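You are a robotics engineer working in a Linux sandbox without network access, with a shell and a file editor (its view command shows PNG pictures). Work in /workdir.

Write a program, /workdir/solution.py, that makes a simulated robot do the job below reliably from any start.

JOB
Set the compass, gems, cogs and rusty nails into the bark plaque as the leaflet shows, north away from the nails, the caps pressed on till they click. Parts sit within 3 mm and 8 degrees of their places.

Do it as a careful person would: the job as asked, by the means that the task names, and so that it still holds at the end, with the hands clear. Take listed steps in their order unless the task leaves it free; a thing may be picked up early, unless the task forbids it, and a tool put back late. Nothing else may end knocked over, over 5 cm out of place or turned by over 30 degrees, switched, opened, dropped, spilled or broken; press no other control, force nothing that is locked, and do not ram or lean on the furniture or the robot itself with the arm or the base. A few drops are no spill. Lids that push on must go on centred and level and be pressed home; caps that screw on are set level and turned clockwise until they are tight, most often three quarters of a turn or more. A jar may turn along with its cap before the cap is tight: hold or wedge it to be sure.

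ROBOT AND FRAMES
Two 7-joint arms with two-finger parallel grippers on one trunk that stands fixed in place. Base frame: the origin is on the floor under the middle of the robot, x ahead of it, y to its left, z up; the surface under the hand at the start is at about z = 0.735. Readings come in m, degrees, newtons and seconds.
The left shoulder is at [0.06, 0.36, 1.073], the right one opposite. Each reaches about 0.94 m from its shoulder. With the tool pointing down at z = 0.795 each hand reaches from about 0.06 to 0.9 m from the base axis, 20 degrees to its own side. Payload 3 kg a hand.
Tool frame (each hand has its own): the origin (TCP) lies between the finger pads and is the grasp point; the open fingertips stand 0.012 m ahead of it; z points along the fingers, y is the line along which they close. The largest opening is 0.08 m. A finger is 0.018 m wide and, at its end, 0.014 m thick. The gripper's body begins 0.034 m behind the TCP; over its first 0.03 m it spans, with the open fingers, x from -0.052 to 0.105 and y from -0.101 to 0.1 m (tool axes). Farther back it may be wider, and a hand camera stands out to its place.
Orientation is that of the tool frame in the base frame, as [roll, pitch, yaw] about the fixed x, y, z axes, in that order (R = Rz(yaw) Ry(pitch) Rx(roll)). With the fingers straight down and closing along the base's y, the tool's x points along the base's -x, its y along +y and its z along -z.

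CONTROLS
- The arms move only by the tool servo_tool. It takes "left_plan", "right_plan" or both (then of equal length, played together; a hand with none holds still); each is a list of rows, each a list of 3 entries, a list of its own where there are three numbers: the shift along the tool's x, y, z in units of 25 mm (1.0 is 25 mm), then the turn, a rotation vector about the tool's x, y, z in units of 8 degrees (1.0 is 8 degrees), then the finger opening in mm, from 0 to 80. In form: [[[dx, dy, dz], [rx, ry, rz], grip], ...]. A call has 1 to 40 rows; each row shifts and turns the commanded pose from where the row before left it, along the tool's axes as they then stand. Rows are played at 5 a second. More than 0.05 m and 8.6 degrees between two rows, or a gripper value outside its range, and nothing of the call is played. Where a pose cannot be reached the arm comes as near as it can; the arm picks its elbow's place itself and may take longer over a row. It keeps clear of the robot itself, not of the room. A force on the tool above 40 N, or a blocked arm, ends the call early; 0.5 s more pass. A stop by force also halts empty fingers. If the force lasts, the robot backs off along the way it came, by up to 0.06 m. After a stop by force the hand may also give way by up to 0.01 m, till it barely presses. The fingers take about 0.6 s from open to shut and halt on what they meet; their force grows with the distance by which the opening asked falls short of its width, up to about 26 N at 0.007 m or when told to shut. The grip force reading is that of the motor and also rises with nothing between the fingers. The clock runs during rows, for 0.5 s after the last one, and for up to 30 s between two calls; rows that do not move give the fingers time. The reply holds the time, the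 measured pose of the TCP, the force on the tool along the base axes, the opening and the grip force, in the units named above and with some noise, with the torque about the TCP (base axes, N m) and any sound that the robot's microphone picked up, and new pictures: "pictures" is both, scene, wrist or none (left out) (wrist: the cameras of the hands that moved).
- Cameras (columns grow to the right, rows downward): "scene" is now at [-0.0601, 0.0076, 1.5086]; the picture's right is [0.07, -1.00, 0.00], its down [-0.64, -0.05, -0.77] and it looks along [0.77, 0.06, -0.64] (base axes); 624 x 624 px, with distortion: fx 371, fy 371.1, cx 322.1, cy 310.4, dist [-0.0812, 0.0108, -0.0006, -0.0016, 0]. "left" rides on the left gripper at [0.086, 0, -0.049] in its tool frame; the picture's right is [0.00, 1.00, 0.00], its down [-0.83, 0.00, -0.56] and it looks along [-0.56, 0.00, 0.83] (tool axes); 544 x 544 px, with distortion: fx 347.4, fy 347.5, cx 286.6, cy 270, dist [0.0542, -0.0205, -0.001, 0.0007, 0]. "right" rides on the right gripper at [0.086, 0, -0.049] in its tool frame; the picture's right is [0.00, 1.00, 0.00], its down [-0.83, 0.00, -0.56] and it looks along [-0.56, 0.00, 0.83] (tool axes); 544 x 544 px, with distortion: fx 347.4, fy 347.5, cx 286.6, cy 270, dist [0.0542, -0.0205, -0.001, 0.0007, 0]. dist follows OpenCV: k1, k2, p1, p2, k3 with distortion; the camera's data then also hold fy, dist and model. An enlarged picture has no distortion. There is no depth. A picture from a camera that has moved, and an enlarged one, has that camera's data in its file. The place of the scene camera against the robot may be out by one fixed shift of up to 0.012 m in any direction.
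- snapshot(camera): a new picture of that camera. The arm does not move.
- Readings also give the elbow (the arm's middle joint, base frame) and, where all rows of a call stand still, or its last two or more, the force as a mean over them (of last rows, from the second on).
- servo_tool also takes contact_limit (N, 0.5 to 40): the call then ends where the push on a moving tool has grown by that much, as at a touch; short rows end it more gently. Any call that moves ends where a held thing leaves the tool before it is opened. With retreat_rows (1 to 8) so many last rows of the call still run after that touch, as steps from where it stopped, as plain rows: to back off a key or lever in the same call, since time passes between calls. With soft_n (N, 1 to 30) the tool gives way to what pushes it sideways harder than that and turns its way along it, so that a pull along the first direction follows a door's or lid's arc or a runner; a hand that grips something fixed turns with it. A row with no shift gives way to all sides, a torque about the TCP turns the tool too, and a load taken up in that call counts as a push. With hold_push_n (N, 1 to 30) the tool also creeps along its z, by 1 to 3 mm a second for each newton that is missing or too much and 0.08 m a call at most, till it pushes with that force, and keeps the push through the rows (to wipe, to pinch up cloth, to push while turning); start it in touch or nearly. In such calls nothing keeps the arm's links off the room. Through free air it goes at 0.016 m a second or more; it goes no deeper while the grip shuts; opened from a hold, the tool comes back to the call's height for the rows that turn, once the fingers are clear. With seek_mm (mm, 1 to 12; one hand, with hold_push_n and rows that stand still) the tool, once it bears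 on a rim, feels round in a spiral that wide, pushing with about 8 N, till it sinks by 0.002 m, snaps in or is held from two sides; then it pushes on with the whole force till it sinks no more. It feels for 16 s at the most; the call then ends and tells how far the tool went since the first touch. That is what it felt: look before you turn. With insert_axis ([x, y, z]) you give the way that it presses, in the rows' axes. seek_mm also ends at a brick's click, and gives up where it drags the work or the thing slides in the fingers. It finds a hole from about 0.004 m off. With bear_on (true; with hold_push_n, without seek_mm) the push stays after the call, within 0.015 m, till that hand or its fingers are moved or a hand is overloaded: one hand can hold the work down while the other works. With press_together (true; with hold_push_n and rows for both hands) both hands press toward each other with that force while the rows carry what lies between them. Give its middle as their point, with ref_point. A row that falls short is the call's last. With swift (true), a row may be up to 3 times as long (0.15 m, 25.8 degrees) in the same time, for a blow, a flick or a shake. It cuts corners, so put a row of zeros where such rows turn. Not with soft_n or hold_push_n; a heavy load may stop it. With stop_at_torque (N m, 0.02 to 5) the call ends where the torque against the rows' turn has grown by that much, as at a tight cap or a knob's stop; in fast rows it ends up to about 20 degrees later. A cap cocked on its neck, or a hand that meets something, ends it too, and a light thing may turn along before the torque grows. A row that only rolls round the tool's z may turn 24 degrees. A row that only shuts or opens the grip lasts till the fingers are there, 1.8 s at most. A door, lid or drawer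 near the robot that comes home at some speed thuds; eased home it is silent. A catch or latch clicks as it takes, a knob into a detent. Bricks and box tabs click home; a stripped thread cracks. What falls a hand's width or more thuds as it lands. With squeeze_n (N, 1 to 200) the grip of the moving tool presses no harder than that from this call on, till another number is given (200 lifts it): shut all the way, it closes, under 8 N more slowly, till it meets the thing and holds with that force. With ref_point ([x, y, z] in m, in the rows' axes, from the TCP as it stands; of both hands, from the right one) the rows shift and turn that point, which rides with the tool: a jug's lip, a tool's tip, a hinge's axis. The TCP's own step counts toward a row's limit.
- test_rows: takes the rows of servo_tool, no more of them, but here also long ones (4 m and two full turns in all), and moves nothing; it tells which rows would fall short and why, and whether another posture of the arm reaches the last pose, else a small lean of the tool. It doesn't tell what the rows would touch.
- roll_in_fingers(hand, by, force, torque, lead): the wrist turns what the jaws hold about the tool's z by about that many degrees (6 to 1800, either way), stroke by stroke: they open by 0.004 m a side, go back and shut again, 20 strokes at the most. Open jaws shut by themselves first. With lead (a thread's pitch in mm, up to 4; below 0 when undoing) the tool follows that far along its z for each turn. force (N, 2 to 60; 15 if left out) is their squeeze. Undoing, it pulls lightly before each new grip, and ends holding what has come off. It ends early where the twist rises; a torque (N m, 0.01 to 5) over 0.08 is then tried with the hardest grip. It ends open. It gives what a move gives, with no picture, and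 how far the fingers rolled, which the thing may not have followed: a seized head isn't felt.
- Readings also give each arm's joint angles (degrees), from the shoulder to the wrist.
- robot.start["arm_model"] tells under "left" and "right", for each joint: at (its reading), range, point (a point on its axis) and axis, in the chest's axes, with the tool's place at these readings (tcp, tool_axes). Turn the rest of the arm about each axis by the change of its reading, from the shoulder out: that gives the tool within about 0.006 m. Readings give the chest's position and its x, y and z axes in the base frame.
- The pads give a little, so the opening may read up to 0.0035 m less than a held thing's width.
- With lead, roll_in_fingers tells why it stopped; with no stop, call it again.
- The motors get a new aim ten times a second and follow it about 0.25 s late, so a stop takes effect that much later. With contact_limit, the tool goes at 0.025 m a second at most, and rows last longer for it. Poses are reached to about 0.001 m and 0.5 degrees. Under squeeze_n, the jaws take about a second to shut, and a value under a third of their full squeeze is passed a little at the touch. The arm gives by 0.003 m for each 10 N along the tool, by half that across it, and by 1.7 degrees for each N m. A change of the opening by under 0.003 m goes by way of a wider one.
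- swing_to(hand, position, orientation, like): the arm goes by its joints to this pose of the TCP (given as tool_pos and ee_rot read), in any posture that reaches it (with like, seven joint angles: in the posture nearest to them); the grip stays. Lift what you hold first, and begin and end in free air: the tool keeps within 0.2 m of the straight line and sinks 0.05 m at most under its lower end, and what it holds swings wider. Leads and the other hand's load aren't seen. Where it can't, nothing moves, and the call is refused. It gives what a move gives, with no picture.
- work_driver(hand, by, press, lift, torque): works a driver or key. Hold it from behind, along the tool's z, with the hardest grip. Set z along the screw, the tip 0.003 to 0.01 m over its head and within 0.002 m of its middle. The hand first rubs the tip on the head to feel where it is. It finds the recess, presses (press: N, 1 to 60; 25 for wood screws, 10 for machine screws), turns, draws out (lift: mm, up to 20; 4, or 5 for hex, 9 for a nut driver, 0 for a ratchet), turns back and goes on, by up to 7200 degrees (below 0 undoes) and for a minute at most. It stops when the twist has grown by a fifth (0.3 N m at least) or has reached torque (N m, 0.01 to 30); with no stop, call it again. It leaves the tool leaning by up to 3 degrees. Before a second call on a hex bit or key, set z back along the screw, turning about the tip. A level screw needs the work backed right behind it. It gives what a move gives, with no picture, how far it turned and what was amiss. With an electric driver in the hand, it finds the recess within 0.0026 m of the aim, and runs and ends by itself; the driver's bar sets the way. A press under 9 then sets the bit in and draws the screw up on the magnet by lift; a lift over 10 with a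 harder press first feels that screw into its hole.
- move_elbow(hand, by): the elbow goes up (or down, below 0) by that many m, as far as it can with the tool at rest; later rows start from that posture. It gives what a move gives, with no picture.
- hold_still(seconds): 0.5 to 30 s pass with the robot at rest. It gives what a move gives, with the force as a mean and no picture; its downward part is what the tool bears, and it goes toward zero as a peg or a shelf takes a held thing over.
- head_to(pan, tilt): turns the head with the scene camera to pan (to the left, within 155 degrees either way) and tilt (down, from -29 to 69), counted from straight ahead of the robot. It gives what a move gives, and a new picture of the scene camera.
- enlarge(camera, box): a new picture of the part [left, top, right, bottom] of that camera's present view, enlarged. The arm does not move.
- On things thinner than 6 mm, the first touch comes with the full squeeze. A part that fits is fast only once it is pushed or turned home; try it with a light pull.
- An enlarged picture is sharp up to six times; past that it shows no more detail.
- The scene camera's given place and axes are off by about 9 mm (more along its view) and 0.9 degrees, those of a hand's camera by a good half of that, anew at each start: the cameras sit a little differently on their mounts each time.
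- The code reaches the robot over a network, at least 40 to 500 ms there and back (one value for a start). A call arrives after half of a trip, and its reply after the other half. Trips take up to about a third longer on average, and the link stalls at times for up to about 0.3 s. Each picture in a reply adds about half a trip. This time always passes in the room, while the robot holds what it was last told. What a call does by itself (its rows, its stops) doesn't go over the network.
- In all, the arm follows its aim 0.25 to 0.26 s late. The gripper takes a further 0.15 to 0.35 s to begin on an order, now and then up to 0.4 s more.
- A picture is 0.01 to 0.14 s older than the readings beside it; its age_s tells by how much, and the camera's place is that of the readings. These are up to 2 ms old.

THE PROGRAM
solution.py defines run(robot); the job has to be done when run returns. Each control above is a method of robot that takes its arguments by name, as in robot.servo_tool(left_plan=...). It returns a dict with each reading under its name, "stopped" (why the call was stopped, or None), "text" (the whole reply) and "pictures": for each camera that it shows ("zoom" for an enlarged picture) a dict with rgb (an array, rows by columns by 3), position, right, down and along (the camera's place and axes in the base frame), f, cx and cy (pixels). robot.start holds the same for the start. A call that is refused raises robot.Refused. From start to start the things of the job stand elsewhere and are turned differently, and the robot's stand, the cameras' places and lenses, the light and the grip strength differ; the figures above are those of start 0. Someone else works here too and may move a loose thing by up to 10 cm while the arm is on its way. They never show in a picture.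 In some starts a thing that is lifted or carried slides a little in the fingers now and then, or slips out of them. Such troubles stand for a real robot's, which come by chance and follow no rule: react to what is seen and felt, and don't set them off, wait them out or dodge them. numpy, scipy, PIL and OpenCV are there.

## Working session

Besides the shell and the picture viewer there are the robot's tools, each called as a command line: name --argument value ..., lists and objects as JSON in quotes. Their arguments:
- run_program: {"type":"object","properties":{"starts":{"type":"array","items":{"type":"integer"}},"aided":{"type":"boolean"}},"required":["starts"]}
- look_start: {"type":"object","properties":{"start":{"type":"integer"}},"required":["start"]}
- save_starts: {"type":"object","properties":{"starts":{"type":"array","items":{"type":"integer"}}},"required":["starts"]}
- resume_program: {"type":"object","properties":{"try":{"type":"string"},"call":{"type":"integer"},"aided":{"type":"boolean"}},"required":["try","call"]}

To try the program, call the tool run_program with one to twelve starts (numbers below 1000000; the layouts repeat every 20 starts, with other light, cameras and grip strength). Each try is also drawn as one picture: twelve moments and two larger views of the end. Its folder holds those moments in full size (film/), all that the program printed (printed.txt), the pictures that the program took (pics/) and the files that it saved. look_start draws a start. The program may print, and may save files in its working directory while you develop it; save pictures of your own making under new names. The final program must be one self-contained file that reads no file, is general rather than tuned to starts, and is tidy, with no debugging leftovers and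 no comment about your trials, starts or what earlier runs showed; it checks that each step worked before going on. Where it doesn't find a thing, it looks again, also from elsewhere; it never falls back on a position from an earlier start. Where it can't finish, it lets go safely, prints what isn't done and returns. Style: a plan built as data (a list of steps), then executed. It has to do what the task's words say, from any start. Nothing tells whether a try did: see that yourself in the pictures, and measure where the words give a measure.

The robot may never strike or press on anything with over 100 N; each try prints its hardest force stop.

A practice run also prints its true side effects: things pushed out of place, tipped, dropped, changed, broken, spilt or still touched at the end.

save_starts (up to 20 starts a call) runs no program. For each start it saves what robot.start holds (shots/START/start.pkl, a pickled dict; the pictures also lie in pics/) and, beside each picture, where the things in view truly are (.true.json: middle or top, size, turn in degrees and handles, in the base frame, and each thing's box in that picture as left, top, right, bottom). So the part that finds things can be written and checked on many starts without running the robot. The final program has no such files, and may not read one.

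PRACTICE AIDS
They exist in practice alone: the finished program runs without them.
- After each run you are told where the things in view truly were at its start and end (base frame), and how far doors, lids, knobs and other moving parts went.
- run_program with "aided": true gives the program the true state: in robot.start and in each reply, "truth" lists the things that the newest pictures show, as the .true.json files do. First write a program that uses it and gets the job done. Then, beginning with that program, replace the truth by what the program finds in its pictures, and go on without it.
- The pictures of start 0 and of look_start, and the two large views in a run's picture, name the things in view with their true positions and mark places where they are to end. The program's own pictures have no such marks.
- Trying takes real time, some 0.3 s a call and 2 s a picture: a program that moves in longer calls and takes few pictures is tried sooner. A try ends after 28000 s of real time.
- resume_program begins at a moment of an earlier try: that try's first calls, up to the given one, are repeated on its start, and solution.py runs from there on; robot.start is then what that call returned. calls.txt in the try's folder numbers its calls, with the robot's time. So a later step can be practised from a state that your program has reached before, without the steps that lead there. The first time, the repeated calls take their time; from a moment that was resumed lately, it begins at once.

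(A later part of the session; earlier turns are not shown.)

run_program --starts '[48213,90417,31126,77708,55501,12349,66615,20004,83832,40418,70707,15163]' --aided true

```text
start 48213: the program ran to its end; ended at 690 s after 423 calls; force stops 1, the hardest at 40 N; side effects: none; picture: runs/033_start48213/film.png
truly, at the start (base frame, m): brass bezel middle [0.624, -0.062, 0.759], turned 16.0 degrees; large compass middle [0.664, -0.212, 0.761], turned 157.0 degrees; teal resin gem middle [0.488, -0.162, 0.762], turned -117.0 degrees; orange resin gem middle [0.766, 0.007, 0.762], turned -172.0 degrees; large brass cog middle [0.626, 0.177, 0.757], turned -105.0 degrees; medium copper cog middle [0.509, -0.219, 0.757], turned 6.0 degrees; small steel cog middle [0.725, -0.043, 0.757], turned 15.0 degrees; long rusty nail middle [0.602, 0.275, 0.768], turned -90.0 degrees; long rusty nail middle [0.65, 0.275, 0.768], turned -90.0 degrees; long rusty nail middle [0.698, 0.275, 0.768], turned -90.0 degrees; black dome cap middle [0.74, 0.353, 0.76], turned 121.0 degrees; black dome cap middle [0.767, 0.134, 0.76], turned 43.0 degrees; black dome cap middle [0.763, 0.228, 0.76], turned -105.0 degrees; bark plaque middle [0.622, 0.075, 0.772], turned -90.0 degrees; plaque work board middle [0.627, 0.075, 0.751], turned -90.0 degrees
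truly, at the end (base frame, m): brass bezel middle [0.694, 0.063, 0.776], turned 15.0 degrees; large compass middle [0.694, 0.064, 0.784], turned -90.0 degrees; teal resin gem middle [0.68, 0.112, 0.779], turned -118.0 degrees; orange resin gem middle [0.65, 0.034, 0.779], turned -171.0 degrees; large brass cog middle [0.63, 0.104, 0.779], turned -90.0 degrees; medium copper cog middle [0.622, 0.064, 0.779], turned -90.0 degrees; small steel cog middle [0.605, 0.037, 0.779], turned -10.0 degrees; long rusty nail middle [0.572, 0.078, 0.775], turned 90.0 degrees; long rusty nail middle [0.53, 0.079, 0.775], turned 90.0 degrees; long rusty nail middle [0.551, 0.073, 0.775], turned -90.0 degrees; black dome cap middle [0.63, 0.103, 0.79], turned 120.0 degrees; black dome cap middle [0.621, 0.064, 0.79], turned 6.0 degrees; black dome cap middle [0.605, 0.037, 0.79], turned -160.0 degrees; blue work t-shirt middle [0.629, 0.602, 0.785], its own corners (two of the hem, then the upper outer ends) [[0.586, 0.503, 0.741], [0.604, 0.535, 0.74], [0.669, 0.505, 0.769], [0.654, 0.505, 0.743]], the middle of its top edge [0.65, 0.66, 0.818], 12% lying open; folded blue t-shirt middle [0.664, -0.474, 0.764], turned -89.0 degrees; washing basket middle [0.635, 0.605, 0.777], turned -180.0 degrees
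The plaque is complete.

start 90417: the program ran to its end; ended at 884 s after 514 calls; force stops 0; side effects: none; picture: runs/033_start90417/film.png
truly, at the start (base frame, m): brass bezel middle [0.542, -0.072, 0.741], turned -126.0 degrees; large compass middle [0.806, -0.09, 0.761], turned 118.0 degrees; teal resin gem middle [0.868, -0.201, 0.762], turned 19.0 degrees; orange resin gem middle [0.515, 0.01, 0.746], turned 104.0 degrees; large brass cog middle [0.774, -0.29, 0.757], turned 94.0 degrees; medium copper cog middle [0.675, -0.246, 0.757], turned 90.0 degrees; small steel cog middle [0.611, -0.243, 0.757], turned 73.0 degrees; long rusty nail middle [0.702, 0.225, 0.768], turned -90.0 degrees; long rusty nail middle [0.75, 0.225, 0.768], turned -90.0 degrees; long rusty nail middle [0.798, 0.225, 0.768], turned -90.0 degrees; black dome cap middle [0.828, 0.235, 0.76], turned 114.0 degrees; black dome cap middle [0.616, 0.329, 0.76], turned -17.0 degrees; black dome cap middle [0.689, 0.333, 0.76], turned -37.0 degrees; bark plaque middle [0.722, 0.025, 0.772], turned -90.0 degrees; plaque work board middle [0.727, 0.025, 0.751], turned -90.0 degrees
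truly, at the end (base frame, m): brass bezel middle [0.791, 0.013, 0.776], turned -90.0 degrees; large compass middle [0.791, 0.013, 0.784], turned -89.0 degrees; teal resin gem middle [0.777, 0.062, 0.779], turned 37.0 degrees; orange resin gem middle [0.747, -0.016, 0.779], turned 127.0 degrees; large brass cog middle [0.726, 0.053, 0.779], turned -91.0 degrees; medium copper cog middle [0.718, 0.013, 0.779], turned -90.0 degrees; small steel cog middle [0.702, -0.014, 0.779], turned 69.0 degrees; long rusty nail middle [0.648, 0.024, 0.775], turned -90.0 degrees; long rusty nail middle [0.669, 0.027, 0.775], turned 90.0 degrees; long rusty nail middle [0.626, 0.029, 0.775], turned 90.0 degrees; black dome cap middle [0.702, -0.014, 0.79], turned 60.0 degrees; black dome cap middle [0.718, 0.013, 0.79], turned -34.0 degrees; black dome cap middle [0.727, 0.053, 0.79], turned -56.0 degrees; blue work t-shirt middle [0.729, 0.552, 0.785], its own corners (two of the hem, then the upper outer ends) [[0.686, 0.453, 0.741], [0.704, 0.485, 0.74], [0.769, 0.455, 0.769], [0.754, 0.455, 0.743]], the middle of its top edge [0.75, 0.61, 0.818], 12% lying open; washing basket middle [0.735, 0.555, 0.777], turned -180.0 degrees; folded blue t-shirt middle [0.764, -0.524, 0.764], turned -89.0 degrees
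The plaque is complete.

start 31126: the program ran to its end; ended at 877 s after 572 calls; force stops 0; side effects: none; picture: runs/033_start31126/film.png
truly, at the start (base frame, m): brass bezel middle [0.602, -0.094, 0.759], turned 117.0 degrees; large compass middle [0.787, -0.235, 0.755], turned -35.0 degrees; teal resin gem middle [0.76, -0.166, 0.762], turned 53.0 degrees; orange resin gem middle [0.591, -0.34, 0.762], turned 50.0 degrees; large brass cog middle [0.523, -0.252, 0.757], turned 72.0 degrees; medium copper cog middle [0.466, 0.021, 0.749], turned -23.0 degrees; small steel cog middle [0.741, -0.113, 0.757], turned -7.0 degrees; long rusty nail middle [0.602, 0.225, 0.768], turned -90.0 degrees; long rusty nail middle [0.65, 0.225, 0.768], turned -90.0 degrees; long rusty nail middle [0.698, 0.225, 0.768], turned -90.0 degrees; black dome cap middle [0.467, -0.043, 0.742], turned 99.0 degrees; black dome cap middle [0.784, 0.12, 0.742], turned 91.0 degrees; black dome cap middle [0.753, 0.29, 0.76], turned 98.0 degrees; bark plaque middle [0.622, 0.025, 0.772], turned -90.0 degrees; plaque work board middle [0.627, 0.025, 0.751], turned -90.0 degrees; folded blue t-shirt middle [0.664, -0.524, 0.764], turned -89.0 degrees
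truly, at the end (base frame, m): brass bezel middle [0.694, 0.014, 0.776], turned 118.0 degrees; large compass middle [0.695, 0.014, 0.784], turned -89.0 degrees; teal resin gem middle [0.68, 0.062, 0.779], turned 54.0 degrees; orange resin gem middle [0.651, -0.015, 0.779], turned 51.0 degrees; large brass cog middle [0.63, 0.053, 0.779], turned -90.0 degrees; medium copper cog middle [0.621, 0.014, 0.779], turned -90.0 degrees; small steel cog middle [0.606, -0.013, 0.779], turned -9.0 degrees; long rusty nail middle [0.551, 0.021, 0.775], turned -90.0 degrees; long rusty nail middle [0.53, 0.027, 0.775], turned 90.0 degrees; long rusty nail middle [0.572, 0.027, 0.775], turned 90.0 degrees; black dome cap middle [0.63, 0.053, 0.79], turned 129.0 degrees; black dome cap middle [0.606, -0.014, 0.79], turned -14.0 degrees; black dome cap middle [0.622, 0.013, 0.79], turned 62.0 degrees; blue work t-shirt middle [0.629, 0.552, 0.785], its own corners (two of the hem, then the upper outer ends) [[0.586, 0.453, 0.741], [0.604, 0.485, 0.74], [0.669, 0.455, 0.769], [0.654, 0.455, 0.743]], the middle of its top edge [0.65, 0.61, 0.818], 12% lying open; washing basket middle [0.635, 0.555, 0.777], turned -180.0 degrees; folded blue t-shirt middle [0.664, -0.524, 0.764], turned -89.0 degrees
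The plaque is complete.

start 77708: the program ran to its end; ended at 691 s after 465 calls; force stops 0; side effects: none; picture: runs/033_start77708/film.png
truly, at the start (base frame, m): brass bezel middle [0.542, -0.275, 0.759], turned 38.0 degrees; large compass middle [0.722, -0.238, 0.761], turned -158.0 degrees; teal resin gem middle [0.759, 0.018, 0.762], turned 13.0 degrees; orange resin gem middle [0.433, 0.092, 0.744], turned 129.0 degrees; large brass cog middle [0.684, -0.083, 0.757], turned -136.0 degrees; medium copper cog middle [0.443, -0.019, 0.739], turned 51.0 degrees; small steel cog middle [0.479, -0.18, 0.757], turned 49.0 degrees; long rusty nail middle [0.602, 0.225, 0.768], turned -90.0 degrees; long rusty nail middle [0.65, 0.225, 0.768], turned -90.0 degrees; long rusty nail middle [0.698, 0.225, 0.768], turned -90.0 degrees; black dome cap middle [0.558, -0.068, 0.76], turned 69.0 degrees; black dome cap middle [0.672, 0.123, 0.76], turned 143.0 degrees; bark plaque middle [0.622, 0.025, 0.772], turned -90.0 degrees; plaque work board middle [0.627, 0.025, 0.751], turned -90.0 degrees; blue work t-shirt middle [0.629, 0.552, 0.785], its own corners (two of the hem, then the upper outer ends) [[0.586, 0.453, 0.741], [0.604, 0.485, 0.74], [0.669, 0.455, 0.769], [0.654, 0.455, 0.743]], the middle of its top edge [0.65, 0.61, 0.818], 12% lying open; plaque leaflet middle [0.903, -0.047, 0.868], turned -89.0 degrees
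truly, at the end (base frame, m): brass bezel middle [0.694, 0.013, 0.776], turned 38.0 degrees; large compass middle [0.694, 0.013, 0.784], turned -89.0 degrees; teal resin gem middle [0.68, 0.061, 0.779], turned 12.0 degrees; orange resin gem middle [0.649, -0.016, 0.779], turned 129.0 degrees; large brass cog middle [0.63, 0.053, 0.779], turned -90.0 degrees; medium copper cog middle [0.62, 0.014, 0.779], turned -90.0 degrees; small steel cog middle [0.604, -0.013, 0.779], turned 30.0 degrees; long rusty nail middle [0.551, 0.022, 0.775], turned -90.0 degrees; long rusty nail middle [0.571, 0.027, 0.775], turned 90.0 degrees; long rusty nail middle [0.53, 0.028, 0.775], turned 90.0 degrees; black dome cap middle [0.604, -0.013, 0.79], turned 13.0 degrees; black dome cap middle [0.63, 0.053, 0.79], turned 69.0 degrees; black dome cap middle [0.621, 0.014, 0.79], turned 143.0 degrees; blue work t-shirt middle [0.629, 0.552, 0.785], its own corners (two of the hem, then the upper outer ends) [[0.586, 0.453, 0.741], [0.604, 0.485, 0.74], [0.669, 0.455, 0.769], [0.654, 0.455, 0.743]], the middle of its top edge [0.65, 0.61, 0.818], 12% lying open; washing basket middle [0.635, 0.555, 0.777], turned -180.0 degrees; folded blue t-shirt middle [0.664, -0.524, 0.764], turned -89.0 degrees
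The plaque is complete.

start 55501: the program ran to its end; ended at 855 s after 550 calls; force stops 0; side effects: none; picture: runs/033_start55501/film.png
truly, at the start (base frame, m): brass bezel middle [0.437, -0.079, 0.741], turned -25.0 degrees; large compass middle [0.693, -0.256, 0.761], turned 175.0 degrees; teal resin gem middle [0.657, -0.012, 0.762], turned -99.0 degrees; orange resin gem middle [0.768, -0.196, 0.762], turned -103.0 degrees; large brass cog middle [0.713, 0.254, 0.757], turned -82.0 degrees; medium copper cog middle [0.446, -0.15, 0.739], turned 160.0 degrees; small steel cog middle [0.622, -0.287, 0.757], turned 66.0 degrees; long rusty nail middle [0.602, 0.275, 0.768], turned -90.0 degrees; long rusty nail middle [0.65, 0.275, 0.768], turned -90.0 degrees; long rusty nail middle [0.698, 0.275, 0.768], turned -90.0 degrees; black dome cap middle [0.488, 0.071, 0.76], turned -168.0 degrees; black dome cap middle [0.486, 0.301, 0.76], turned -30.0 degrees; black dome cap middle [0.554, 0.199, 0.76], turned 55.0 degrees; bark plaque middle [0.622, 0.075, 0.772], turned -90.0 degrees; plaque work board middle [0.627, 0.075, 0.751], turned -90.0 degrees
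truly, at the end (base frame, m): brass bezel middle [0.695, 0.062, 0.776], turned -8.0 degrees; large compass middle [0.694, 0.062, 0.784], turned -90.0 degrees; teal resin gem middle [0.681, 0.111, 0.779], turned -99.0 degrees; orange resin gem middle [0.651, 0.034, 0.779], turned -106.0 degrees; large brass cog middle [0.631, 0.102, 0.779], turned -90.0 degrees; medium copper cog middle [0.622, 0.064, 0.779], turned -90.0 degrees; small steel cog middle [0.606, 0.036, 0.779], turned 70.0 degrees; long rusty nail middle [0.572, 0.077, 0.775], turned 90.0 degrees; long rusty nail middle [0.53, 0.079, 0.775], turned 90.0 degrees; long rusty nail middle [0.552, 0.072, 0.775], turned -90.0 degrees; black dome cap middle [0.621, 0.063, 0.79], turned -75.0 degrees; black dome cap middle [0.63, 0.103, 0.79], turned -49.0 degrees; black dome cap middle [0.605, 0.036, 0.79], turned 37.0 degrees; blue work t-shirt middle [0.629, 0.601, 0.785], its own corners (two of the hem, then the upper outer ends) [[0.586, 0.503, 0.741], [0.605, 0.535, 0.74], [0.669, 0.505, 0.769], [0.654, 0.505, 0.743]], the middle of its top edge [0.651, 0.66, 0.818], 12% lying open; folded blue t-shirt middle [0.664, -0.474, 0.764], turned -89.0 degrees; washing basket middle [0.635, 0.605, 0.777], turned 180.0 degrees
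compass into the bezel: the right arm stopped in row 11 (right hand): the held thing left the tool; the commanded pose is now the measured one
nail into the south groove: the left arm stopped in row 14 (left hand): the held thing left the tool; the commanded pose is now the measured one
The plaque is complete.

start 12349: the program ran to its end; ended at 794 s after 472 calls; force stops 0; side effects: none; picture: runs/033_start12349/film.png
truly, at the start (base frame, m): brass bezel middle [0.747, -0.272, 0.759], turned -21.0 degrees; large compass middle [0.57, -0.366, 0.761], turned -149.0 degrees; teal resin gem middle [0.628, -0.379, 0.762], turned 73.0 degrees; orange resin gem middle [0.555, -0.219, 0.762], turned -112.0 degrees; large brass cog middle [0.701, -0.351, 0.757], turned -149.0 degrees; medium copper cog middle [0.651, -0.427, 0.757], turned 78.0 degrees; small steel cog middle [0.523, -0.137, 0.747], turned -89.0 degrees; long rusty nail middle [0.652, 0.125, 0.768], turned -90.0 degrees; long rusty nail middle [0.7, 0.125, 0.768], turned -90.0 degrees; long rusty nail middle [0.748, 0.125, 0.768], turned -90.0 degrees; black dome cap middle [0.734, 0.239, 0.76], turned 14.0 degrees; black dome cap middle [0.611, -0.159, 0.76], turned -69.0 degrees; black dome cap middle [0.57, 0.26, 0.76], turned -153.0 degrees; bark plaque middle [0.672, -0.075, 0.772], turned -90.0 degrees; plaque work board middle [0.677, -0.075, 0.751], turned -90.0 degrees; blue work t-shirt middle [0.679, 0.452, 0.785], its own corners (two of the hem, then the upper outer ends) [[0.636, 0.353, 0.741], [0.654, 0.385, 0.74], [0.719, 0.355, 0.769], [0.704, 0.355, 0.743]], the middle of its top edge [0.7, 0.51, 0.818], 12% lying open
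truly, at the end (base frame, m): brass bezel middle [0.744, -0.086, 0.776], turned -21.0 degrees; large compass middle [0.744, -0.086, 0.784], turned -90.0 degrees; teal resin gem middle [0.73, -0.037, 0.779], turned 73.0 degrees; orange resin gem middle [0.701, -0.116, 0.779], turned -106.0 degrees; large brass cog middle [0.68, -0.046, 0.779], turned -90.0 degrees; medium copper cog middle [0.671, -0.086, 0.779], turned -90.0 degrees; small steel cog middle [0.655, -0.113, 0.779], turned -130.0 degrees; long rusty nail middle [0.622, -0.072, 0.775], turned 90.0 degrees; long rusty nail middle [0.58, -0.071, 0.775], turned 90.0 degrees; long rusty nail middle [0.601, -0.077, 0.775], turned -90.0 degrees; black dome cap middle [0.655, -0.113, 0.79], turned -5.0 degrees; black dome cap middle [0.671, -0.086, 0.79], turned -70.0 degrees; black dome cap middle [0.68, -0.047, 0.79], turned -171.0 degrees; blue work t-shirt middle [0.679, 0.452, 0.785], its own corners (two of the hem, then the upper outer ends) [[0.636, 0.353, 0.741], [0.654, 0.385, 0.74], [0.719, 0.355, 0.769], [0.704, 0.355, 0.743]], the middle of its top edge [0.7, 0.51, 0.818], 12% lying open; washing basket middle [0.685, 0.455, 0.777], turned -180.0 degrees; folded blue t-shirt middle [0.714, -0.624, 0.764], turned -89.0 degrees
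orange gem into its pocket: the orange gem is no longer where it was
The plaque is complete.

start 66615: the program ran to its end; ended at 874 s after 518 calls; force stops 0; side effects: none; picture: runs/033_start66615/film.png
truly, at the start (base frame, m): brass bezel middle [0.521, 0.256, 0.756], turned 123.0 degrees; large compass middle [0.74, -0.08, 0.761], turned -159.0 degrees; teal resin gem middle [0.852, 0.131, 0.746], turned 95.0 degrees; orange resin gem middle [0.496, 0.083, 0.744], turned -84.0 degrees; large brass cog middle [0.648, -0.225, 0.757], turned 127.0 degrees; medium copper cog middle [0.588, 0.002, 0.757], turned -82.0 degrees; small steel cog middle [0.625, -0.137, 0.757], turned 111.0 degrees; long rusty nail middle [0.652, 0.325, 0.768], turned -90.0 degrees; long rusty nail middle [0.7, 0.325, 0.768], turned -90.0 degrees; long rusty nail middle [0.748, 0.325, 0.768], turned -90.0 degrees; black dome cap middle [0.497, 0.008, 0.742], turned -135.0 degrees; black dome cap middle [0.64, 0.43, 0.76], turned -105.0 degrees; black dome cap middle [0.77, 0.219, 0.76], turned -165.0 degrees; bark plaque middle [0.672, 0.125, 0.772], turned -90.0 degrees; plaque work board middle [0.677, 0.125, 0.751], turned -90.0 degrees
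truly, at the end (base frame, m): brass bezel middle [0.743, 0.113, 0.776], turned 178.0 degrees; large compass middle [0.743, 0.112, 0.784], turned -89.0 degrees; teal resin gem middle [0.728, 0.162, 0.779], turned 80.0 degrees; orange resin gem middle [0.699, 0.084, 0.779], turned -84.0 degrees; large brass cog middle [0.679, 0.153, 0.779], turned -90.0 degrees; medium copper cog middle [0.671, 0.113, 0.779], turned -90.0 degrees; small steel cog middle [0.654, 0.086, 0.779], turned 111.0 degrees; long rusty nail middle [0.6, 0.122, 0.775], turned -90.0 degrees; long rusty nail middle [0.621, 0.127, 0.775], turned 90.0 degrees; long rusty nail middle [0.579, 0.127, 0.775], turned 90.0 degrees; black dome cap middle [0.654, 0.086, 0.79], turned -135.0 degrees; black dome cap middle [0.67, 0.113, 0.79], turned -123.0 degrees; black dome cap middle [0.679, 0.152, 0.79], turned -165.0 degrees; blue work t-shirt middle [0.679, 0.652, 0.785], its own corners (two of the hem, then the upper outer ends) [[0.636, 0.553, 0.741], [0.654, 0.585, 0.74], [0.719, 0.555, 0.769], [0.704, 0.555, 0.743]], the middle of its top edge [0.7, 0.71, 0.818], 12% lying open; folded blue t-shirt middle [0.714, -0.424, 0.764], turned -89.0 degrees; washing basket middle [0.685, 0.655, 0.777], turned -180.0 degrees
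bezel into its pocket: the brass bezel is no longer where it was
The plaque is complete.

start 20004: the program ran to its end; ended at 763 s after 478 calls; force stops 0; side effects: none; picture: runs/033_start20004/film.png
truly, at the start (base frame, m): brass bezel middle [0.587, -0.141, 0.759], turned 176.0 degrees; large compass middle [0.762, -0.055, 0.761], turned 81.0 degrees; teal resin gem middle [0.591, 0.211, 0.762], turned -163.0 degrees; orange resin gem middle [0.561, 0.169, 0.762], turned 142.0 degrees; large brass cog middle [0.489, 0.02, 0.739], turned -106.0 degrees; medium copper cog middle [0.792, -0.206, 0.757], turned -155.0 degrees; small steel cog middle [0.68, -0.079, 0.757], turned -171.0 degrees; long rusty nail middle [0.652, 0.275, 0.768], turned -90.0 degrees; long rusty nail middle [0.7, 0.275, 0.768], turned -90.0 degrees; long rusty nail middle [0.748, 0.275, 0.768], turned -90.0 degrees; black dome cap middle [0.496, -0.09, 0.742], turned -50.0 degrees; black dome cap middle [0.854, 0.044, 0.743], turned 162.0 degrees; black dome cap middle [0.704, 0.162, 0.76], turned -60.0 degrees; blue work t-shirt middle [0.679, 0.602, 0.785], its own corners (two of the hem, then the upper outer ends) [[0.636, 0.503, 0.741], [0.654, 0.535, 0.74], [0.719, 0.505, 0.769], [0.704, 0.505, 0.743]], the middle of its top edge [0.7, 0.66, 0.818], 12% lying open; bark plaque middle [0.672, 0.075, 0.772], turned -90.0 degrees; washing basket middle [0.685, 0.605, 0.777], turned -180.0 degrees
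truly, at the end (base frame, m): brass bezel middle [0.743, 0.064, 0.776], turned 176.0 degrees; large compass middle [0.743, 0.064, 0.784], turned -90.0 degrees; teal resin gem middle [0.729, 0.112, 0.779], turned -163.0 degrees; orange resin gem middle [0.699, 0.035, 0.779], turned 142.0 degrees; large brass cog middle [0.679, 0.104, 0.779], turned -90.0 degrees; medium copper cog middle [0.67, 0.064, 0.779], turned -90.0 degrees; small steel cog middle [0.655, 0.037, 0.779], turned 150.0 degrees; long rusty nail middle [0.621, 0.078, 0.775], turned 90.0 degrees; long rusty nail middle [0.579, 0.078, 0.775], turned 90.0 degrees; long rusty nail middle [0.6, 0.073, 0.775], turned -90.0 degrees; black dome cap middle [0.67, 0.064, 0.79], turned -50.0 degrees; black dome cap middle [0.654, 0.037, 0.79], turned 164.0 degrees; black dome cap middle [0.679, 0.103, 0.79], turned -60.0 degrees; blue work t-shirt middle [0.679, 0.602, 0.785], its own corners (two of the hem, then the upper outer ends) [[0.636, 0.503, 0.741], [0.654, 0.535, 0.74], [0.719, 0.505, 0.769], [0.704, 0.505, 0.743]], the middle of its top edge [0.7, 0.66, 0.818], 12% lying open; washing basket middle [0.685, 0.605, 0.777], turned -180.0 degrees; folded blue t-shirt middle [0.714, -0.474, 0.764], turned -89.0 degrees
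The plaque is complete.

start 83832: the program ran to its end; ended at 833 s after 483 calls; force stops 0; side effects: none; picture: runs/033_start83832/film.png
truly, at the start (base frame, m): brass bezel middle [0.713, -0.115, 0.759], turned 104.0 degrees; large compass middle [0.679, -0.264, 0.761], turned 47.0 degrees; teal resin gem middle [0.769, -0.23, 0.762], turned -165.0 degrees; orange resin gem middle [0.693, -0.204, 0.762], turned 125.0 degrees; large brass cog middle [0.637, -0.079, 0.757], turned 110.0 degrees; medium copper cog middle [0.519, -0.219, 0.757], turned -102.0 degrees; small steel cog middle [0.443, -0.083, 0.739], turned -89.0 degrees; long rusty nail middle [0.602, 0.225, 0.768], turned -90.0 degrees; long rusty nail middle [0.65, 0.225, 0.768], turned -90.0 degrees; long rusty nail middle [0.698, 0.225, 0.768], turned -90.0 degrees; black dome cap middle [0.447, -0.138, 0.742], turned 103.0 degrees; black dome cap middle [0.495, 0.123, 0.76], turned 0.0 degrees; black dome cap middle [0.464, 0.164, 0.743], turned 90.0 degrees; bark plaque middle [0.622, 0.025, 0.772], turned -90.0 degrees; plaque work board middle [0.627, 0.025, 0.751], turned -90.0 degrees; folded blue t-shirt middle [0.664, -0.524, 0.764], turned -89.0 degrees
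truly, at the end (base frame, m): brass bezel middle [0.694, 0.014, 0.776], turned 103.0 degrees; large compass middle [0.694, 0.013, 0.784], turned -90.0 degrees; teal resin gem middle [0.68, 0.063, 0.779], turned -165.0 degrees; orange resin gem middle [0.65, -0.015, 0.779], turned 125.0 degrees; large brass cog middle [0.63, 0.054, 0.779], turned -90.0 degrees; medium copper cog middle [0.622, 0.014, 0.779], turned -90.0 degrees; small steel cog middle [0.605, -0.013, 0.779], turned -170.0 degrees; long rusty nail middle [0.573, 0.028, 0.775], turned 90.0 degrees; long rusty nail middle [0.551, 0.023, 0.775], turned -90.0 degrees; long rusty nail middle [0.53, 0.028, 0.775], turned 90.0 degrees; black dome cap middle [0.605, -0.013, 0.79], turned 140.0 degrees; black dome cap middle [0.621, 0.014, 0.79], turned 1.0 degrees; black dome cap middle [0.63, 0.054, 0.79], turned 42.0 degrees; blue work t-shirt middle [0.629, 0.552, 0.785], its own corners (two of the hem, then the upper outer ends) [[0.586, 0.453, 0.741], [0.604, 0.485, 0.74], [0.669, 0.455, 0.769], [0.654, 0.455, 0.743]], the middle of its top edge [0.65, 0.61, 0.818], 12% lying open; washing basket middle [0.635, 0.555, 0.777], turned -180.0 degrees; folded blue t-shirt middle [0.664, -0.524, 0.764], turned -89.0 degrees
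The plaque is complete.

start 40418: the program ran to its end; ended at 769 s after 438 calls; force stops 0; side effects: none; picture: runs/033_start40418/film.png
truly, at the start (base frame, m): brass bezel middle [0.587, -0.099, 0.759], turned 147.0 degrees; large compass middle [0.804, -0.105, 0.761], turned -174.0 degrees; teal resin gem middle [0.81, 0.167, 0.762], turned -42.0 degrees; orange resin gem middle [0.626, -0.253, 0.762], turned 110.0 degrees; large brass cog middle [0.737, -0.241, 0.757], turned -175.0 degrees; medium copper cog middle [0.55, 0.008, 0.739], turned 146.0 degrees; small steel cog middle [0.554, -0.166, 0.739], turned -61.0 degrees; long rusty nail middle [0.702, 0.275, 0.768], turned -90.0 degrees; long rusty nail middle [0.75, 0.275, 0.768], turned -90.0 degrees; long rusty nail middle [0.798, 0.275, 0.768], turned -90.0 degrees; black dome cap middle [0.855, 0.253, 0.76], turned -41.0 degrees; black dome cap middle [0.672, 0.316, 0.76], turned -16.0 degrees; black dome cap middle [0.585, 0.149, 0.76], turned -24.0 degrees; folded blue t-shirt middle [0.764, -0.474, 0.764], turned -89.0 degrees; bark plaque middle [0.722, 0.075, 0.772], turned -90.0 degrees; folded blue t-shirt middle [0.781, -0.469, 0.744], turned -91.0 degrees
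truly, at the end (base frame, m): brass bezel middle [0.793, 0.065, 0.776], turned 148.0 degrees; large compass middle [0.793, 0.065, 0.784], turned -91.0 degrees; teal resin gem middle [0.779, 0.113, 0.779], turned -42.0 degrees; orange resin gem middle [0.749, 0.035, 0.779], turned 110.0 degrees; large brass cog middle [0.729, 0.104, 0.779], turned -90.0 degrees; medium copper cog middle [0.721, 0.064, 0.779], turned -90.0 degrees; small steel cog middle [0.704, 0.037, 0.779], turned -10.0 degrees; long rusty nail middle [0.671, 0.078, 0.775], turned 90.0 degrees; long rusty nail middle [0.65, 0.073, 0.775], turned -90.0 degrees; long rusty nail middle [0.629, 0.078, 0.775], turned 90.0 degrees; black dome cap middle [0.704, 0.037, 0.79], turned -3.0 degrees; black dome cap middle [0.72, 0.064, 0.79], turned -15.0 degrees; black dome cap middle [0.729, 0.104, 0.79], turned -23.0 degrees; blue work t-shirt middle [0.729, 0.602, 0.785], its own corners (two of the hem, then the upper outer ends) [[0.686, 0.503, 0.741], [0.704, 0.535, 0.74], [0.769, 0.505, 0.769], [0.754, 0.505, 0.743]], the middle of its top edge [0.75, 0.66, 0.818], 12% lying open; washing basket middle [0.735, 0.605, 0.777], turned -180.0 degrees; folded blue t-shirt middle [0.764, -0.474, 0.764], turned -89.0 degrees
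The plaque is complete.

start 70707: the program ran to its end; ended at 671 s after 453 calls; force stops 0; side effects: none; picture: runs/033_start70707/film.png
truly, at the start (base frame, m): brass bezel middle [0.809, -0.292, 0.759], turned -108.0 degrees; large compass middle [0.651, -0.425, 0.761], turned 175.0 degrees; teal resin gem middle [0.461, 0.11, 0.746], turned -88.0 degrees; orange resin gem middle [0.55, -0.354, 0.762], turned -97.0 degrees; large brass cog middle [0.775, -0.178, 0.757], turned -47.0 degrees; medium copper cog middle [0.533, -0.202, 0.757], turned -77.0 degrees; small steel cog middle [0.722, -0.279, 0.757], turned 155.0 degrees; long rusty nail middle [0.652, 0.125, 0.768], turned -90.0 degrees; long rusty nail middle [0.7, 0.125, 0.768], turned -90.0 degrees; long rusty nail middle [0.748, 0.125, 0.768], turned -90.0 degrees; black dome cap middle [0.713, 0.234, 0.76], turned -76.0 degrees; black dome cap middle [0.803, 0.132, 0.76], turned -91.0 degrees; black dome cap middle [0.563, 0.045, 0.76], turned 75.0 degrees; bark plaque middle [0.672, -0.075, 0.772], turned -90.0 degrees; plaque work board middle [0.677, -0.075, 0.751], turned -90.0 degrees; blue work t-shirt middle [0.679, 0.452, 0.785], its own corners (two of the hem, then the upper outer ends) [[0.636, 0.353, 0.741], [0.654, 0.385, 0.74], [0.719, 0.355, 0.769], [0.704, 0.355, 0.743]], the middle of its top edge [0.7, 0.51, 0.818], 12% lying open
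truly, at the end (base frame, m): brass bezel middle [0.743, -0.087, 0.776], turned -89.0 degrees; large compass middle [0.743, -0.086, 0.784], turned -89.0 degrees; teal resin gem middle [0.728, -0.038, 0.779], turned 54.0 degrees; orange resin gem middle [0.7, -0.116, 0.779], turned -96.0 degrees; large brass cog middle [0.678, -0.048, 0.779], turned -90.0 degrees; medium copper cog middle [0.669, -0.088, 0.779], turned -90.0 degrees; small steel cog middle [0.654, -0.115, 0.779], turned 151.0 degrees; long rusty nail middle [0.599, -0.08, 0.775], turned -89.0 degrees; long rusty nail middle [0.62, -0.074, 0.775], turned 91.0 degrees; long rusty nail middle [0.578, -0.075, 0.775], turned 91.0 degrees; black dome cap middle [0.67, -0.088, 0.79], turned -93.0 degrees; black dome cap middle [0.678, -0.048, 0.79], turned -90.0 degrees; black dome cap middle [0.654, -0.115, 0.79], turned 57.0 degrees; blue work t-shirt middle [0.679, 0.452, 0.785], its own corners (two of the hem, then the upper outer ends) [[0.636, 0.353, 0.741], [0.654, 0.385, 0.74], [0.719, 0.355, 0.769], [0.704, 0.355, 0.743]], the middle of its top edge [0.7, 0.51, 0.818], 12% lying open; washing basket middle [0.685, 0.455, 0.777], turned -180.0 degrees; folded blue t-shirt middle [0.714, -0.624, 0.764], turned -89.0 degrees
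The plaque is complete.

start 15163: the program ran to its end; ended at 623 s after 423 calls; force stops 0; side effects: none; picture: runs/033_start15163/film.png
truly, at the start (base frame, m): brass bezel middle [0.518, -0.3, 0.755], turned 148.0 degrees; large compass middle [0.728, -0.39, 0.761], turned -38.0 degrees; teal resin gem middle [0.588, -0.315, 0.762], turned -139.0 degrees; orange resin gem middle [0.486, -0.202, 0.744], turned 21.0 degrees; large brass cog middle [0.613, -0.21, 0.757], turned -56.0 degrees; medium copper cog middle [0.68, -0.191, 0.757], turned -52.0 degrees; small steel cog middle [0.742, -0.18, 0.757], turned -114.0 degrees; long rusty nail middle [0.652, 0.125, 0.768], turned -90.0 degrees; long rusty nail middle [0.7, 0.125, 0.768], turned -90.0 degrees; long rusty nail middle [0.748, 0.125, 0.768], turned -90.0 degrees; black dome cap middle [0.78, 0.038, 0.76], turned -124.0 degrees; black dome cap middle [0.819, 0.083, 0.76], turned 45.0 degrees; black dome cap middle [0.565, 0.218, 0.76], turned -144.0 degrees; bark plaque middle [0.672, -0.075, 0.772], turned -90.0 degrees; blue work t-shirt middle [0.679, 0.452, 0.785], its own corners (two of the hem, then the upper outer ends) [[0.636, 0.353, 0.741], [0.654, 0.385, 0.74], [0.719, 0.355, 0.769], [0.704, 0.355, 0.743]], the middle of its top edge [0.7, 0.51, 0.818], 12% lying open; plaque work board middle [0.677, -0.075, 0.751], turned -90.0 degrees
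truly, at the end (base frame, m): brass bezel middle [0.745, -0.087, 0.776], turned -157.0 degrees; large compass middle [0.745, -0.086, 0.784], turned -90.0 degrees; teal resin gem middle [0.73, -0.038, 0.779], turned -139.0 degrees; orange resin gem middle [0.7, -0.117, 0.779], turned 21.0 degrees; large brass cog middle [0.681, -0.047, 0.779], turned -90.0 degrees; medium copper cog middle [0.671, -0.086, 0.779], turned -90.0 degrees; small steel cog middle [0.655, -0.114, 0.779], turned -131.0 degrees; long rusty nail middle [0.601, -0.078, 0.775], turned -90.0 degrees; long rusty nail middle [0.58, -0.072, 0.775], turned 90.0 degrees; long rusty nail middle [0.623, -0.073, 0.775], turned 90.0 degrees; black dome cap middle [0.672, -0.087, 0.79], turned -142.0 degrees; black dome cap middle [0.656, -0.114, 0.79], turned -9.0 degrees; black dome cap middle [0.681, -0.047, 0.79], turned -144.0 degrees; blue work t-shirt middle [0.679, 0.452, 0.785], its own corners (two of the hem, then the upper outer ends) [[0.636, 0.353, 0.741], [0.654, 0.385, 0.74], [0.719, 0.355, 0.769], [0.704, 0.355, 0.743]], the middle of its top edge [0.7, 0.51, 0.818], 12% lying open; washing basket middle [0.685, 0.455, 0.777], turned -180.0 degrees; folded blue t-shirt middle [0.714, -0.624, 0.764], turned -89.0 degrees
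The plaque is complete.
```

```bash
cd /workdir/dev && python3 anom.py '033_start48213'; python3 anom.py '033_start90417'; grep -n "passed its limit" -B8 -A5 ../runs/033_start48213/trace.txt | sed 's/ q \[[^]]*\]//' | cut -c1-330
```

```text
== 033_start48213 END t 689.5 cpu 78.129510905 zooms 109
  bezel into its pocket #0 t=159.2 call=87
      . 176.9 l se 3 {} [0.6237, -0.0618, 0.771] [-179.9, -0.3, 90.0] w 0.0517 F [-0.2, 0.7, 0.6] stopped in row 2 (left hand): the force on the tool passed its limit at 40 N (the readings are fr
  nail into the south groove #0 t=631.3 call=388
      id nail [ 29.3 199.5 -4.1] T0 yaw-90 s0.83 | err [ 1.3 -0.5 2.9] T0 yaw-90.0 [0.7s z99]
== 033_start90417 END t 883.6 cpu 192.981897349 zooms 119
  orange gem into its pocket #0 t=118.5 call=62
     < choose right [-202.6 -15. -21.5 14.9 33.3 -0. ] style (-60.0, 0.0, 0.0) open 30 direct=False [84.0s z23]
  orange gem into its pocket #1 t=214.3 call=96
  compass into the bezel #0 t=306.5 call=158
     < choose right [ 82.7 -114.5 -2.2 172.6 7.5 -0. ] style (7.5, 0.0, 0.0) open 53 direct=False [11.5s z41]
     < held_fit compass [ 84.6 -115.5 31.8] T0 yaw119 s0.81 | err [-0.4 0.5 0.8] T0 yaw118.0 moved [ 0. 0.1 -0.2] 4.1deg [0.4s z43]
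  compass into the bezel #1 t=365.4 call=185
  large cog onto its pin #0 t=413.6 call=216
      SEEK the right tool went since the first touch: [-0.0035, -0.0017, -0.0001]
     < seated_fit large cog [ 4.1 25.8 4.1] T0 yaw-90 s0.94 | err [ 0.1 -0.2 0.1] T0 yaw-90.0 off [-3.9 -1.5 0.1] ok=False [0.1s z57]
84-   . 161.9 l se 5 {} [0.6179, -0.0566, 0.8393] [-179.9, 0.0, 140.3] w 0.0799 F [0.4, -0.1, -0.2]
85-  id brass bezel [   2.9 -136.8  -16.7] T0 yaw-0 s0.87 | err [ 0.9  0.2 -0.7] T0 yaw16.0 [0.2s z28]
86-   . 166.3 l se 13 {} [0.629, -0.0537, 0.8394] [-179.7, -0.3, 59.7] w 0.0799 F [-0.6, -0.5, -0.2]
87-  id brass bezel [   2.6 -136.7  -16.2] T1 yaw0 s0.80 | err [ 0.6  0.3 -0.2] T0 yaw16.0 [0.2s z29]
88-< choose left [   2.6 -136.7   -3.7  -89.9    0.     0. ] style (0.0, 1.2, 0.0) open 62 direct=True [0.8s z29]
89-   . 170.3 l se 8 {} [0.6245, -0.062, 0.8152] [-179.9, 0.2, 90.0] w 0.0619 F [0.4, -0.6, 0.5]
90-   . 173.1 l se 7 {'contact_limit': 5} [0.624, -0.0618, 0.7908] [180.0, 0.2, 90.0] w 0.0619 F [0.3, -0.8, -0.6]
91-   . 175.4 l se 8 {'contact_limit': 5} [0.6237, -0.0617, 0.7705] [-179.9, -0.4, 90.0] w 0.0619 F [0.2, 0.4, 0.3]
92:   . 176.9 l se 3 {} [0.6237, -0.0618, 0.771] [-179.9, -0.3, 90.0] w 0.0517 F [-0.2, 0.7, 0.6] stopped in row 2 (left hand): the force on the tool passed its limit at 40 N (the readings are from after the stop); the commanded pose is now the measured one
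93-   . 179.1 l se 7 {'contact_limit': 10} [0.6238, -0.062, 0.7907] [-179.8, -0.3, 90.0] w 0.0517 F [0.1, -0.2, -0.8]
94-   . 180.6 l se 4 {} [0.6242, -0.062, 0.8165] [-179.8, -0.3, 90.0] w 0.0517 F [-0.2, 0.1, -1.1]
95-< held_fit brass bezel [   2.7 -137.1   29.7] T1 yaw0 s0.80 | err [ 0.7 -0.1 -0.3] T0 yaw15.0 moved [ 0.   0.1 -0.4] 0.4deg [0.2s z31]
96-< plaque_drift [-0.  0.] -0.02 [0.0s z32]
97-   . 184.7 l se 10 {} [0.6931, 0.0628, 0.8136] [179.7, -0.3, 89.9] w 0.0517 F [-0.1, -0.5, -0.8]
```

```bash
cd /workdir/dev && grep -H "passed its limit" ../runs/*/trace.txt | sed 's/ q \[[^]]*\]//; s/(the readings.*//; s/..\/runs\///' | cut -c1-250; echo; awk '/large cog onto its pin #0/,/medium cog onto/' ../runs/033_start90417/trace.txt | sed 's/ q \[[^]]*\]//; s/; the commanded pose.*//' | cut -c1-230
```

```text
012_start1/trace.txt:   . 307.8 l se 2 {} [0.6286, 0.104, 0.7874] [-180.0, 0.4, 72.0] w 0.0533 F [1.0, 0.8, -0.8] stopped in row 1 (left hand): the force on the tool passed its limit at 40 N 
012_start7/trace.txt:   . 209.7 r se 2 {} [0.7448, -0.087, 0.7876] [179.9, 0.6, -126.4] w 0.0655 F [0.4, 0.3, 0.0] stopped in row 2 (right hand): the force on the tool passed its limit at 40 N 
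013_start0/trace.txt:   . 680.4 l se 3 {} [0.5736, 0.0272, 0.79] [-180.0, 0.0, 89.9] w 0.0001 F [-0.6, 1.5, 3.4] stopped in row 3 (left hand): the force on the tool passed its limit at 40 N 
020_start36/trace.txt:   . 159.2 r se 3 {} [0.6055, -0.1473, 0.7712] [180.0, 0.0, -108.1] w 0.0519 F [0.8, -0.5, -1.5] stopped in row 1 (right hand): the force on the tool passed its limit at 40 N 
021_start30/trace.txt:   . 499.0 r se 3 {} [0.6037, -0.0626, 0.7875] [179.9, 0.5, -118.2] w 0.0363 F [0.5, 0.8, -0.4] stopped in row 1 (right hand): the force on the tool passed its limit at 40 N 
021_start37/trace.txt:   . 275.7 r se 3 {} [0.7913, 0.0086, 0.7894] [179.9, 15.9, -126.4] w 0.0589 F [-0.4, 0.4, 0.5] stopped in row 1 (right hand): the force on the tool passed its limit at 40 N 
033_start48213/trace.txt:   . 176.9 l se 3 {} [0.6237, -0.0618, 0.771] [-179.9, -0.3, 90.0] w 0.0517 F [-0.2, 0.7, 0.6] stopped in row 2 (left hand): the force on the tool passed its limit at 40 N 

> attempt ======== large cog onto its pin #0 t=413.6 call=216
   . 418.3 l se 14 {} [0.4206, 0.5018, 1.0329] [179.9, 0.0, 159.9] w 0.0802 F [0.2, 0.2, 0.4]
   . 419.9 l se 1 {} [0.4196, 0.4993, 1.0284] [-179.6, 0.1, 159.9] w 0.0802 F [0.9, -0.4, -0.5]
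   . 423.4 r se 13 {} [0.7704, -0.2871, 0.8338] [-180.0, -0.2, -160.3] w 0.0795 F [-0.3, -0.2, -0.1]
  id large cog [  53.2 -314.3  -18.1] T0 yaw94 s0.91 | err [ 1.2  0.7 -0.1] T0 yaw94.0 [0.2s z51]
   . 427.3 r se 13 {} [0.7705, -0.2936, 0.834] [-179.7, -0.1, -80.2] w 0.0795 F [-0.8, -0.7, -0.5]
  id large cog [  53.2 -314.3  -18.1] T0 yaw94 s0.91 | err [ 1.2  0.7 -0.1] T0 yaw94.0 [0.1s z52]
  id large cog [  52.8 -314.7  -17.7] T0 yaw94 s0.54 | err [0.8 0.3 0.3] T0 yaw94.0 [1.3s z52]
  id large cog [  52.9 -314.5  -17.7] T1 yaw94 s0.69 | err [0.9 0.5 0.3] T0 yaw94.0 [5.6s z52]
< choose right [  52.9 -314.5   -8.4   22.5    0.     0. ] style (0.0, 0.0, 0.0) open 52 direct=True [0.9s z52]
   . 437.6 r se 14 {} [0.7729, -0.2885, 0.811] [179.7, 0.1, -157.8] w 0.0515 F [0.2, -0.3, -1.0]
   . 440.0 r se 7 {'contact_limit': 5} [0.7746, -0.2917, 0.7852] [-179.9, -0.1, -157.8] w 0.0515 F [-0.3, 0.2, 0.0]
   . 442.2 r se 8 {'contact_limit': 5} [0.7734, -0.2887, 0.7665] [-179.7, 0.4, -157.3] w 0.0515 F [0.0, 0.8, -0.4]
   . 443.9 r se 3 {} [0.7733, -0.2886, 0.7665] [-179.9, 0.5, -157.3] w 0.0404 F [-0.1, -1.7, -1.2]
   . 445.9 r se 7 {'contact_limit': 10} [0.7734, -0.2892, 0.787] [-179.9, 0.5, -157.3] w 0.0404 F [0.2, -0.6, -0.9]
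   . 447.4 r se 4 {} [0.7738, -0.2894, 0.81] [-179.9, 0.5, -157.3] w 0.0404 F [-0.1, -0.4, -0.9]
< held_fit large cog [  52.9 -314.2   25.6] T1 yaw95 s0.88 | err [ 0.9 -0.2 -0.4] T1 yaw95.0 moved [0.  0.1 0.2] 0.7deg [0.3s z54]
< plaque_drift [-0.2 -0.7] -0.29 [0.0s z55]
   . 454.2 r se 26 {} [0.7303, 0.0522, 0.8257] [-179.6, 0.9, 17.2] w 0.0404 F [0.4, -0.5, -1.3]
> insert [  8.3  27.4  14.  197.4  -0.8  -0.6]
< held_fit large cog [ 7.8 26.9 41.3] T0 yaw-90 s0.85 | err [-0.2 -0.1  0.3] T0 yaw-90.0 moved [0. 0. 0.] 0.1deg [0.4s z56]
   . 456.4 r se 5 {'contact_limit': 4} [0.7306, 0.053, 0.8136] [-179.1, 0.9, 17.2] w 0.0404 F [0.4, 0.7, -0.4]
   . 458.1 r se 5 {'contact_limit': 4} [0.7304, 0.0536, 0.8061] [-179.6, 0.7, 17.2] w 0.0404 F [0.2, 0.0, -0.1]
   . 459.3 r se 11 {'contact_limit': 4} [0.7304, 0.0532, 0.8036] [-179.6, 0.7, 17.2] w 0.0404 F [1.0, 0.1, 0.1] stopped in row 3 (right hand): the force on the tool changed by as much as was asked
   . 460.6 r se 10 {'contact_limit': 4.0} [0.7304, 0.053, 0.803] [-179.6, 0.7, 17.2] w 0.0404 F [0.1, 0.4, -0.6] stopped in row 3 (right hand): the force on the tool changed by as much as was asked
   . 479.2 r se 6 {'hold_push_n': 5, 'seek_mm': 3.5, 'insert_axis': [0.012217033997657835, 0.00698073896174724, 0.9999010017816002]} [0.7269, 0.0512, 0.7883] [-179.7, 0.8, 17.6] w 0.0404 F [3.5, 0.5, 3.3] the right tool went since
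   . 480.3 r se 2 {'contact_limit': 4.0} [0.7268, 0.0512, 0.7883] [-179.7, 0.8, 17.6] w 0.0404 F [4.5, 1.2, 5.3]
< insert [  4.7  26.1  13.3 197.7  -0.8  -0.3] [0.5s z56]
   . 481.3 r se 2 {} [0.7265, 0.0512, 0.7883] [-179.7, 0.9, 17.7] w 0.0404 F [2.8, 2.4, 1.0]
   . 483.2 r se 3 {} [0.7255, 0.0513, 0.7884] [-179.7, 0.9, 17.7] w 0.0472 F [-0.4, 0.1, -0.1]
   . 485.1 r se 6 {'contact_limit': 8} [0.7254, 0.0515, 0.8045] [-179.7, 0.9, 17.7] w 0.0472 F [-0.2, 0.2, 0.1]
   . 486.5 r se 4 {} [0.7262, 0.0521, 0.8394] [-179.7, 0.9, 17.7] w 0.0472 F [0.6, 0.4, -0.2]
   . 491.9 r se 23 {} [0.4195, -0.5011, 1.0287] [179.9, -0.1, -160.1] w 0.0472 F [1.0, 0.9, 0.1]
   . 495.8 l se 15 {} [0.7247, 0.0555, 0.8586] [-180.0, 0.0, 160.0] w 0.0802 F [-0.1, -0.5, 1.0]
< seated_fit large cog [ 4.1 25.8  4.1] T0 yaw-90 s0.94 | err [ 0.1 -0.2  0.1] T0 yaw-90.0 off [-3.9 -1.5  0.1] ok=False [0.1s z57]
< plaque_drift [-3.1 -1.8] 0.61 [0.0s z58]
> attempt ======== medium cog onto its pin #0 t=495.8 call=252
```

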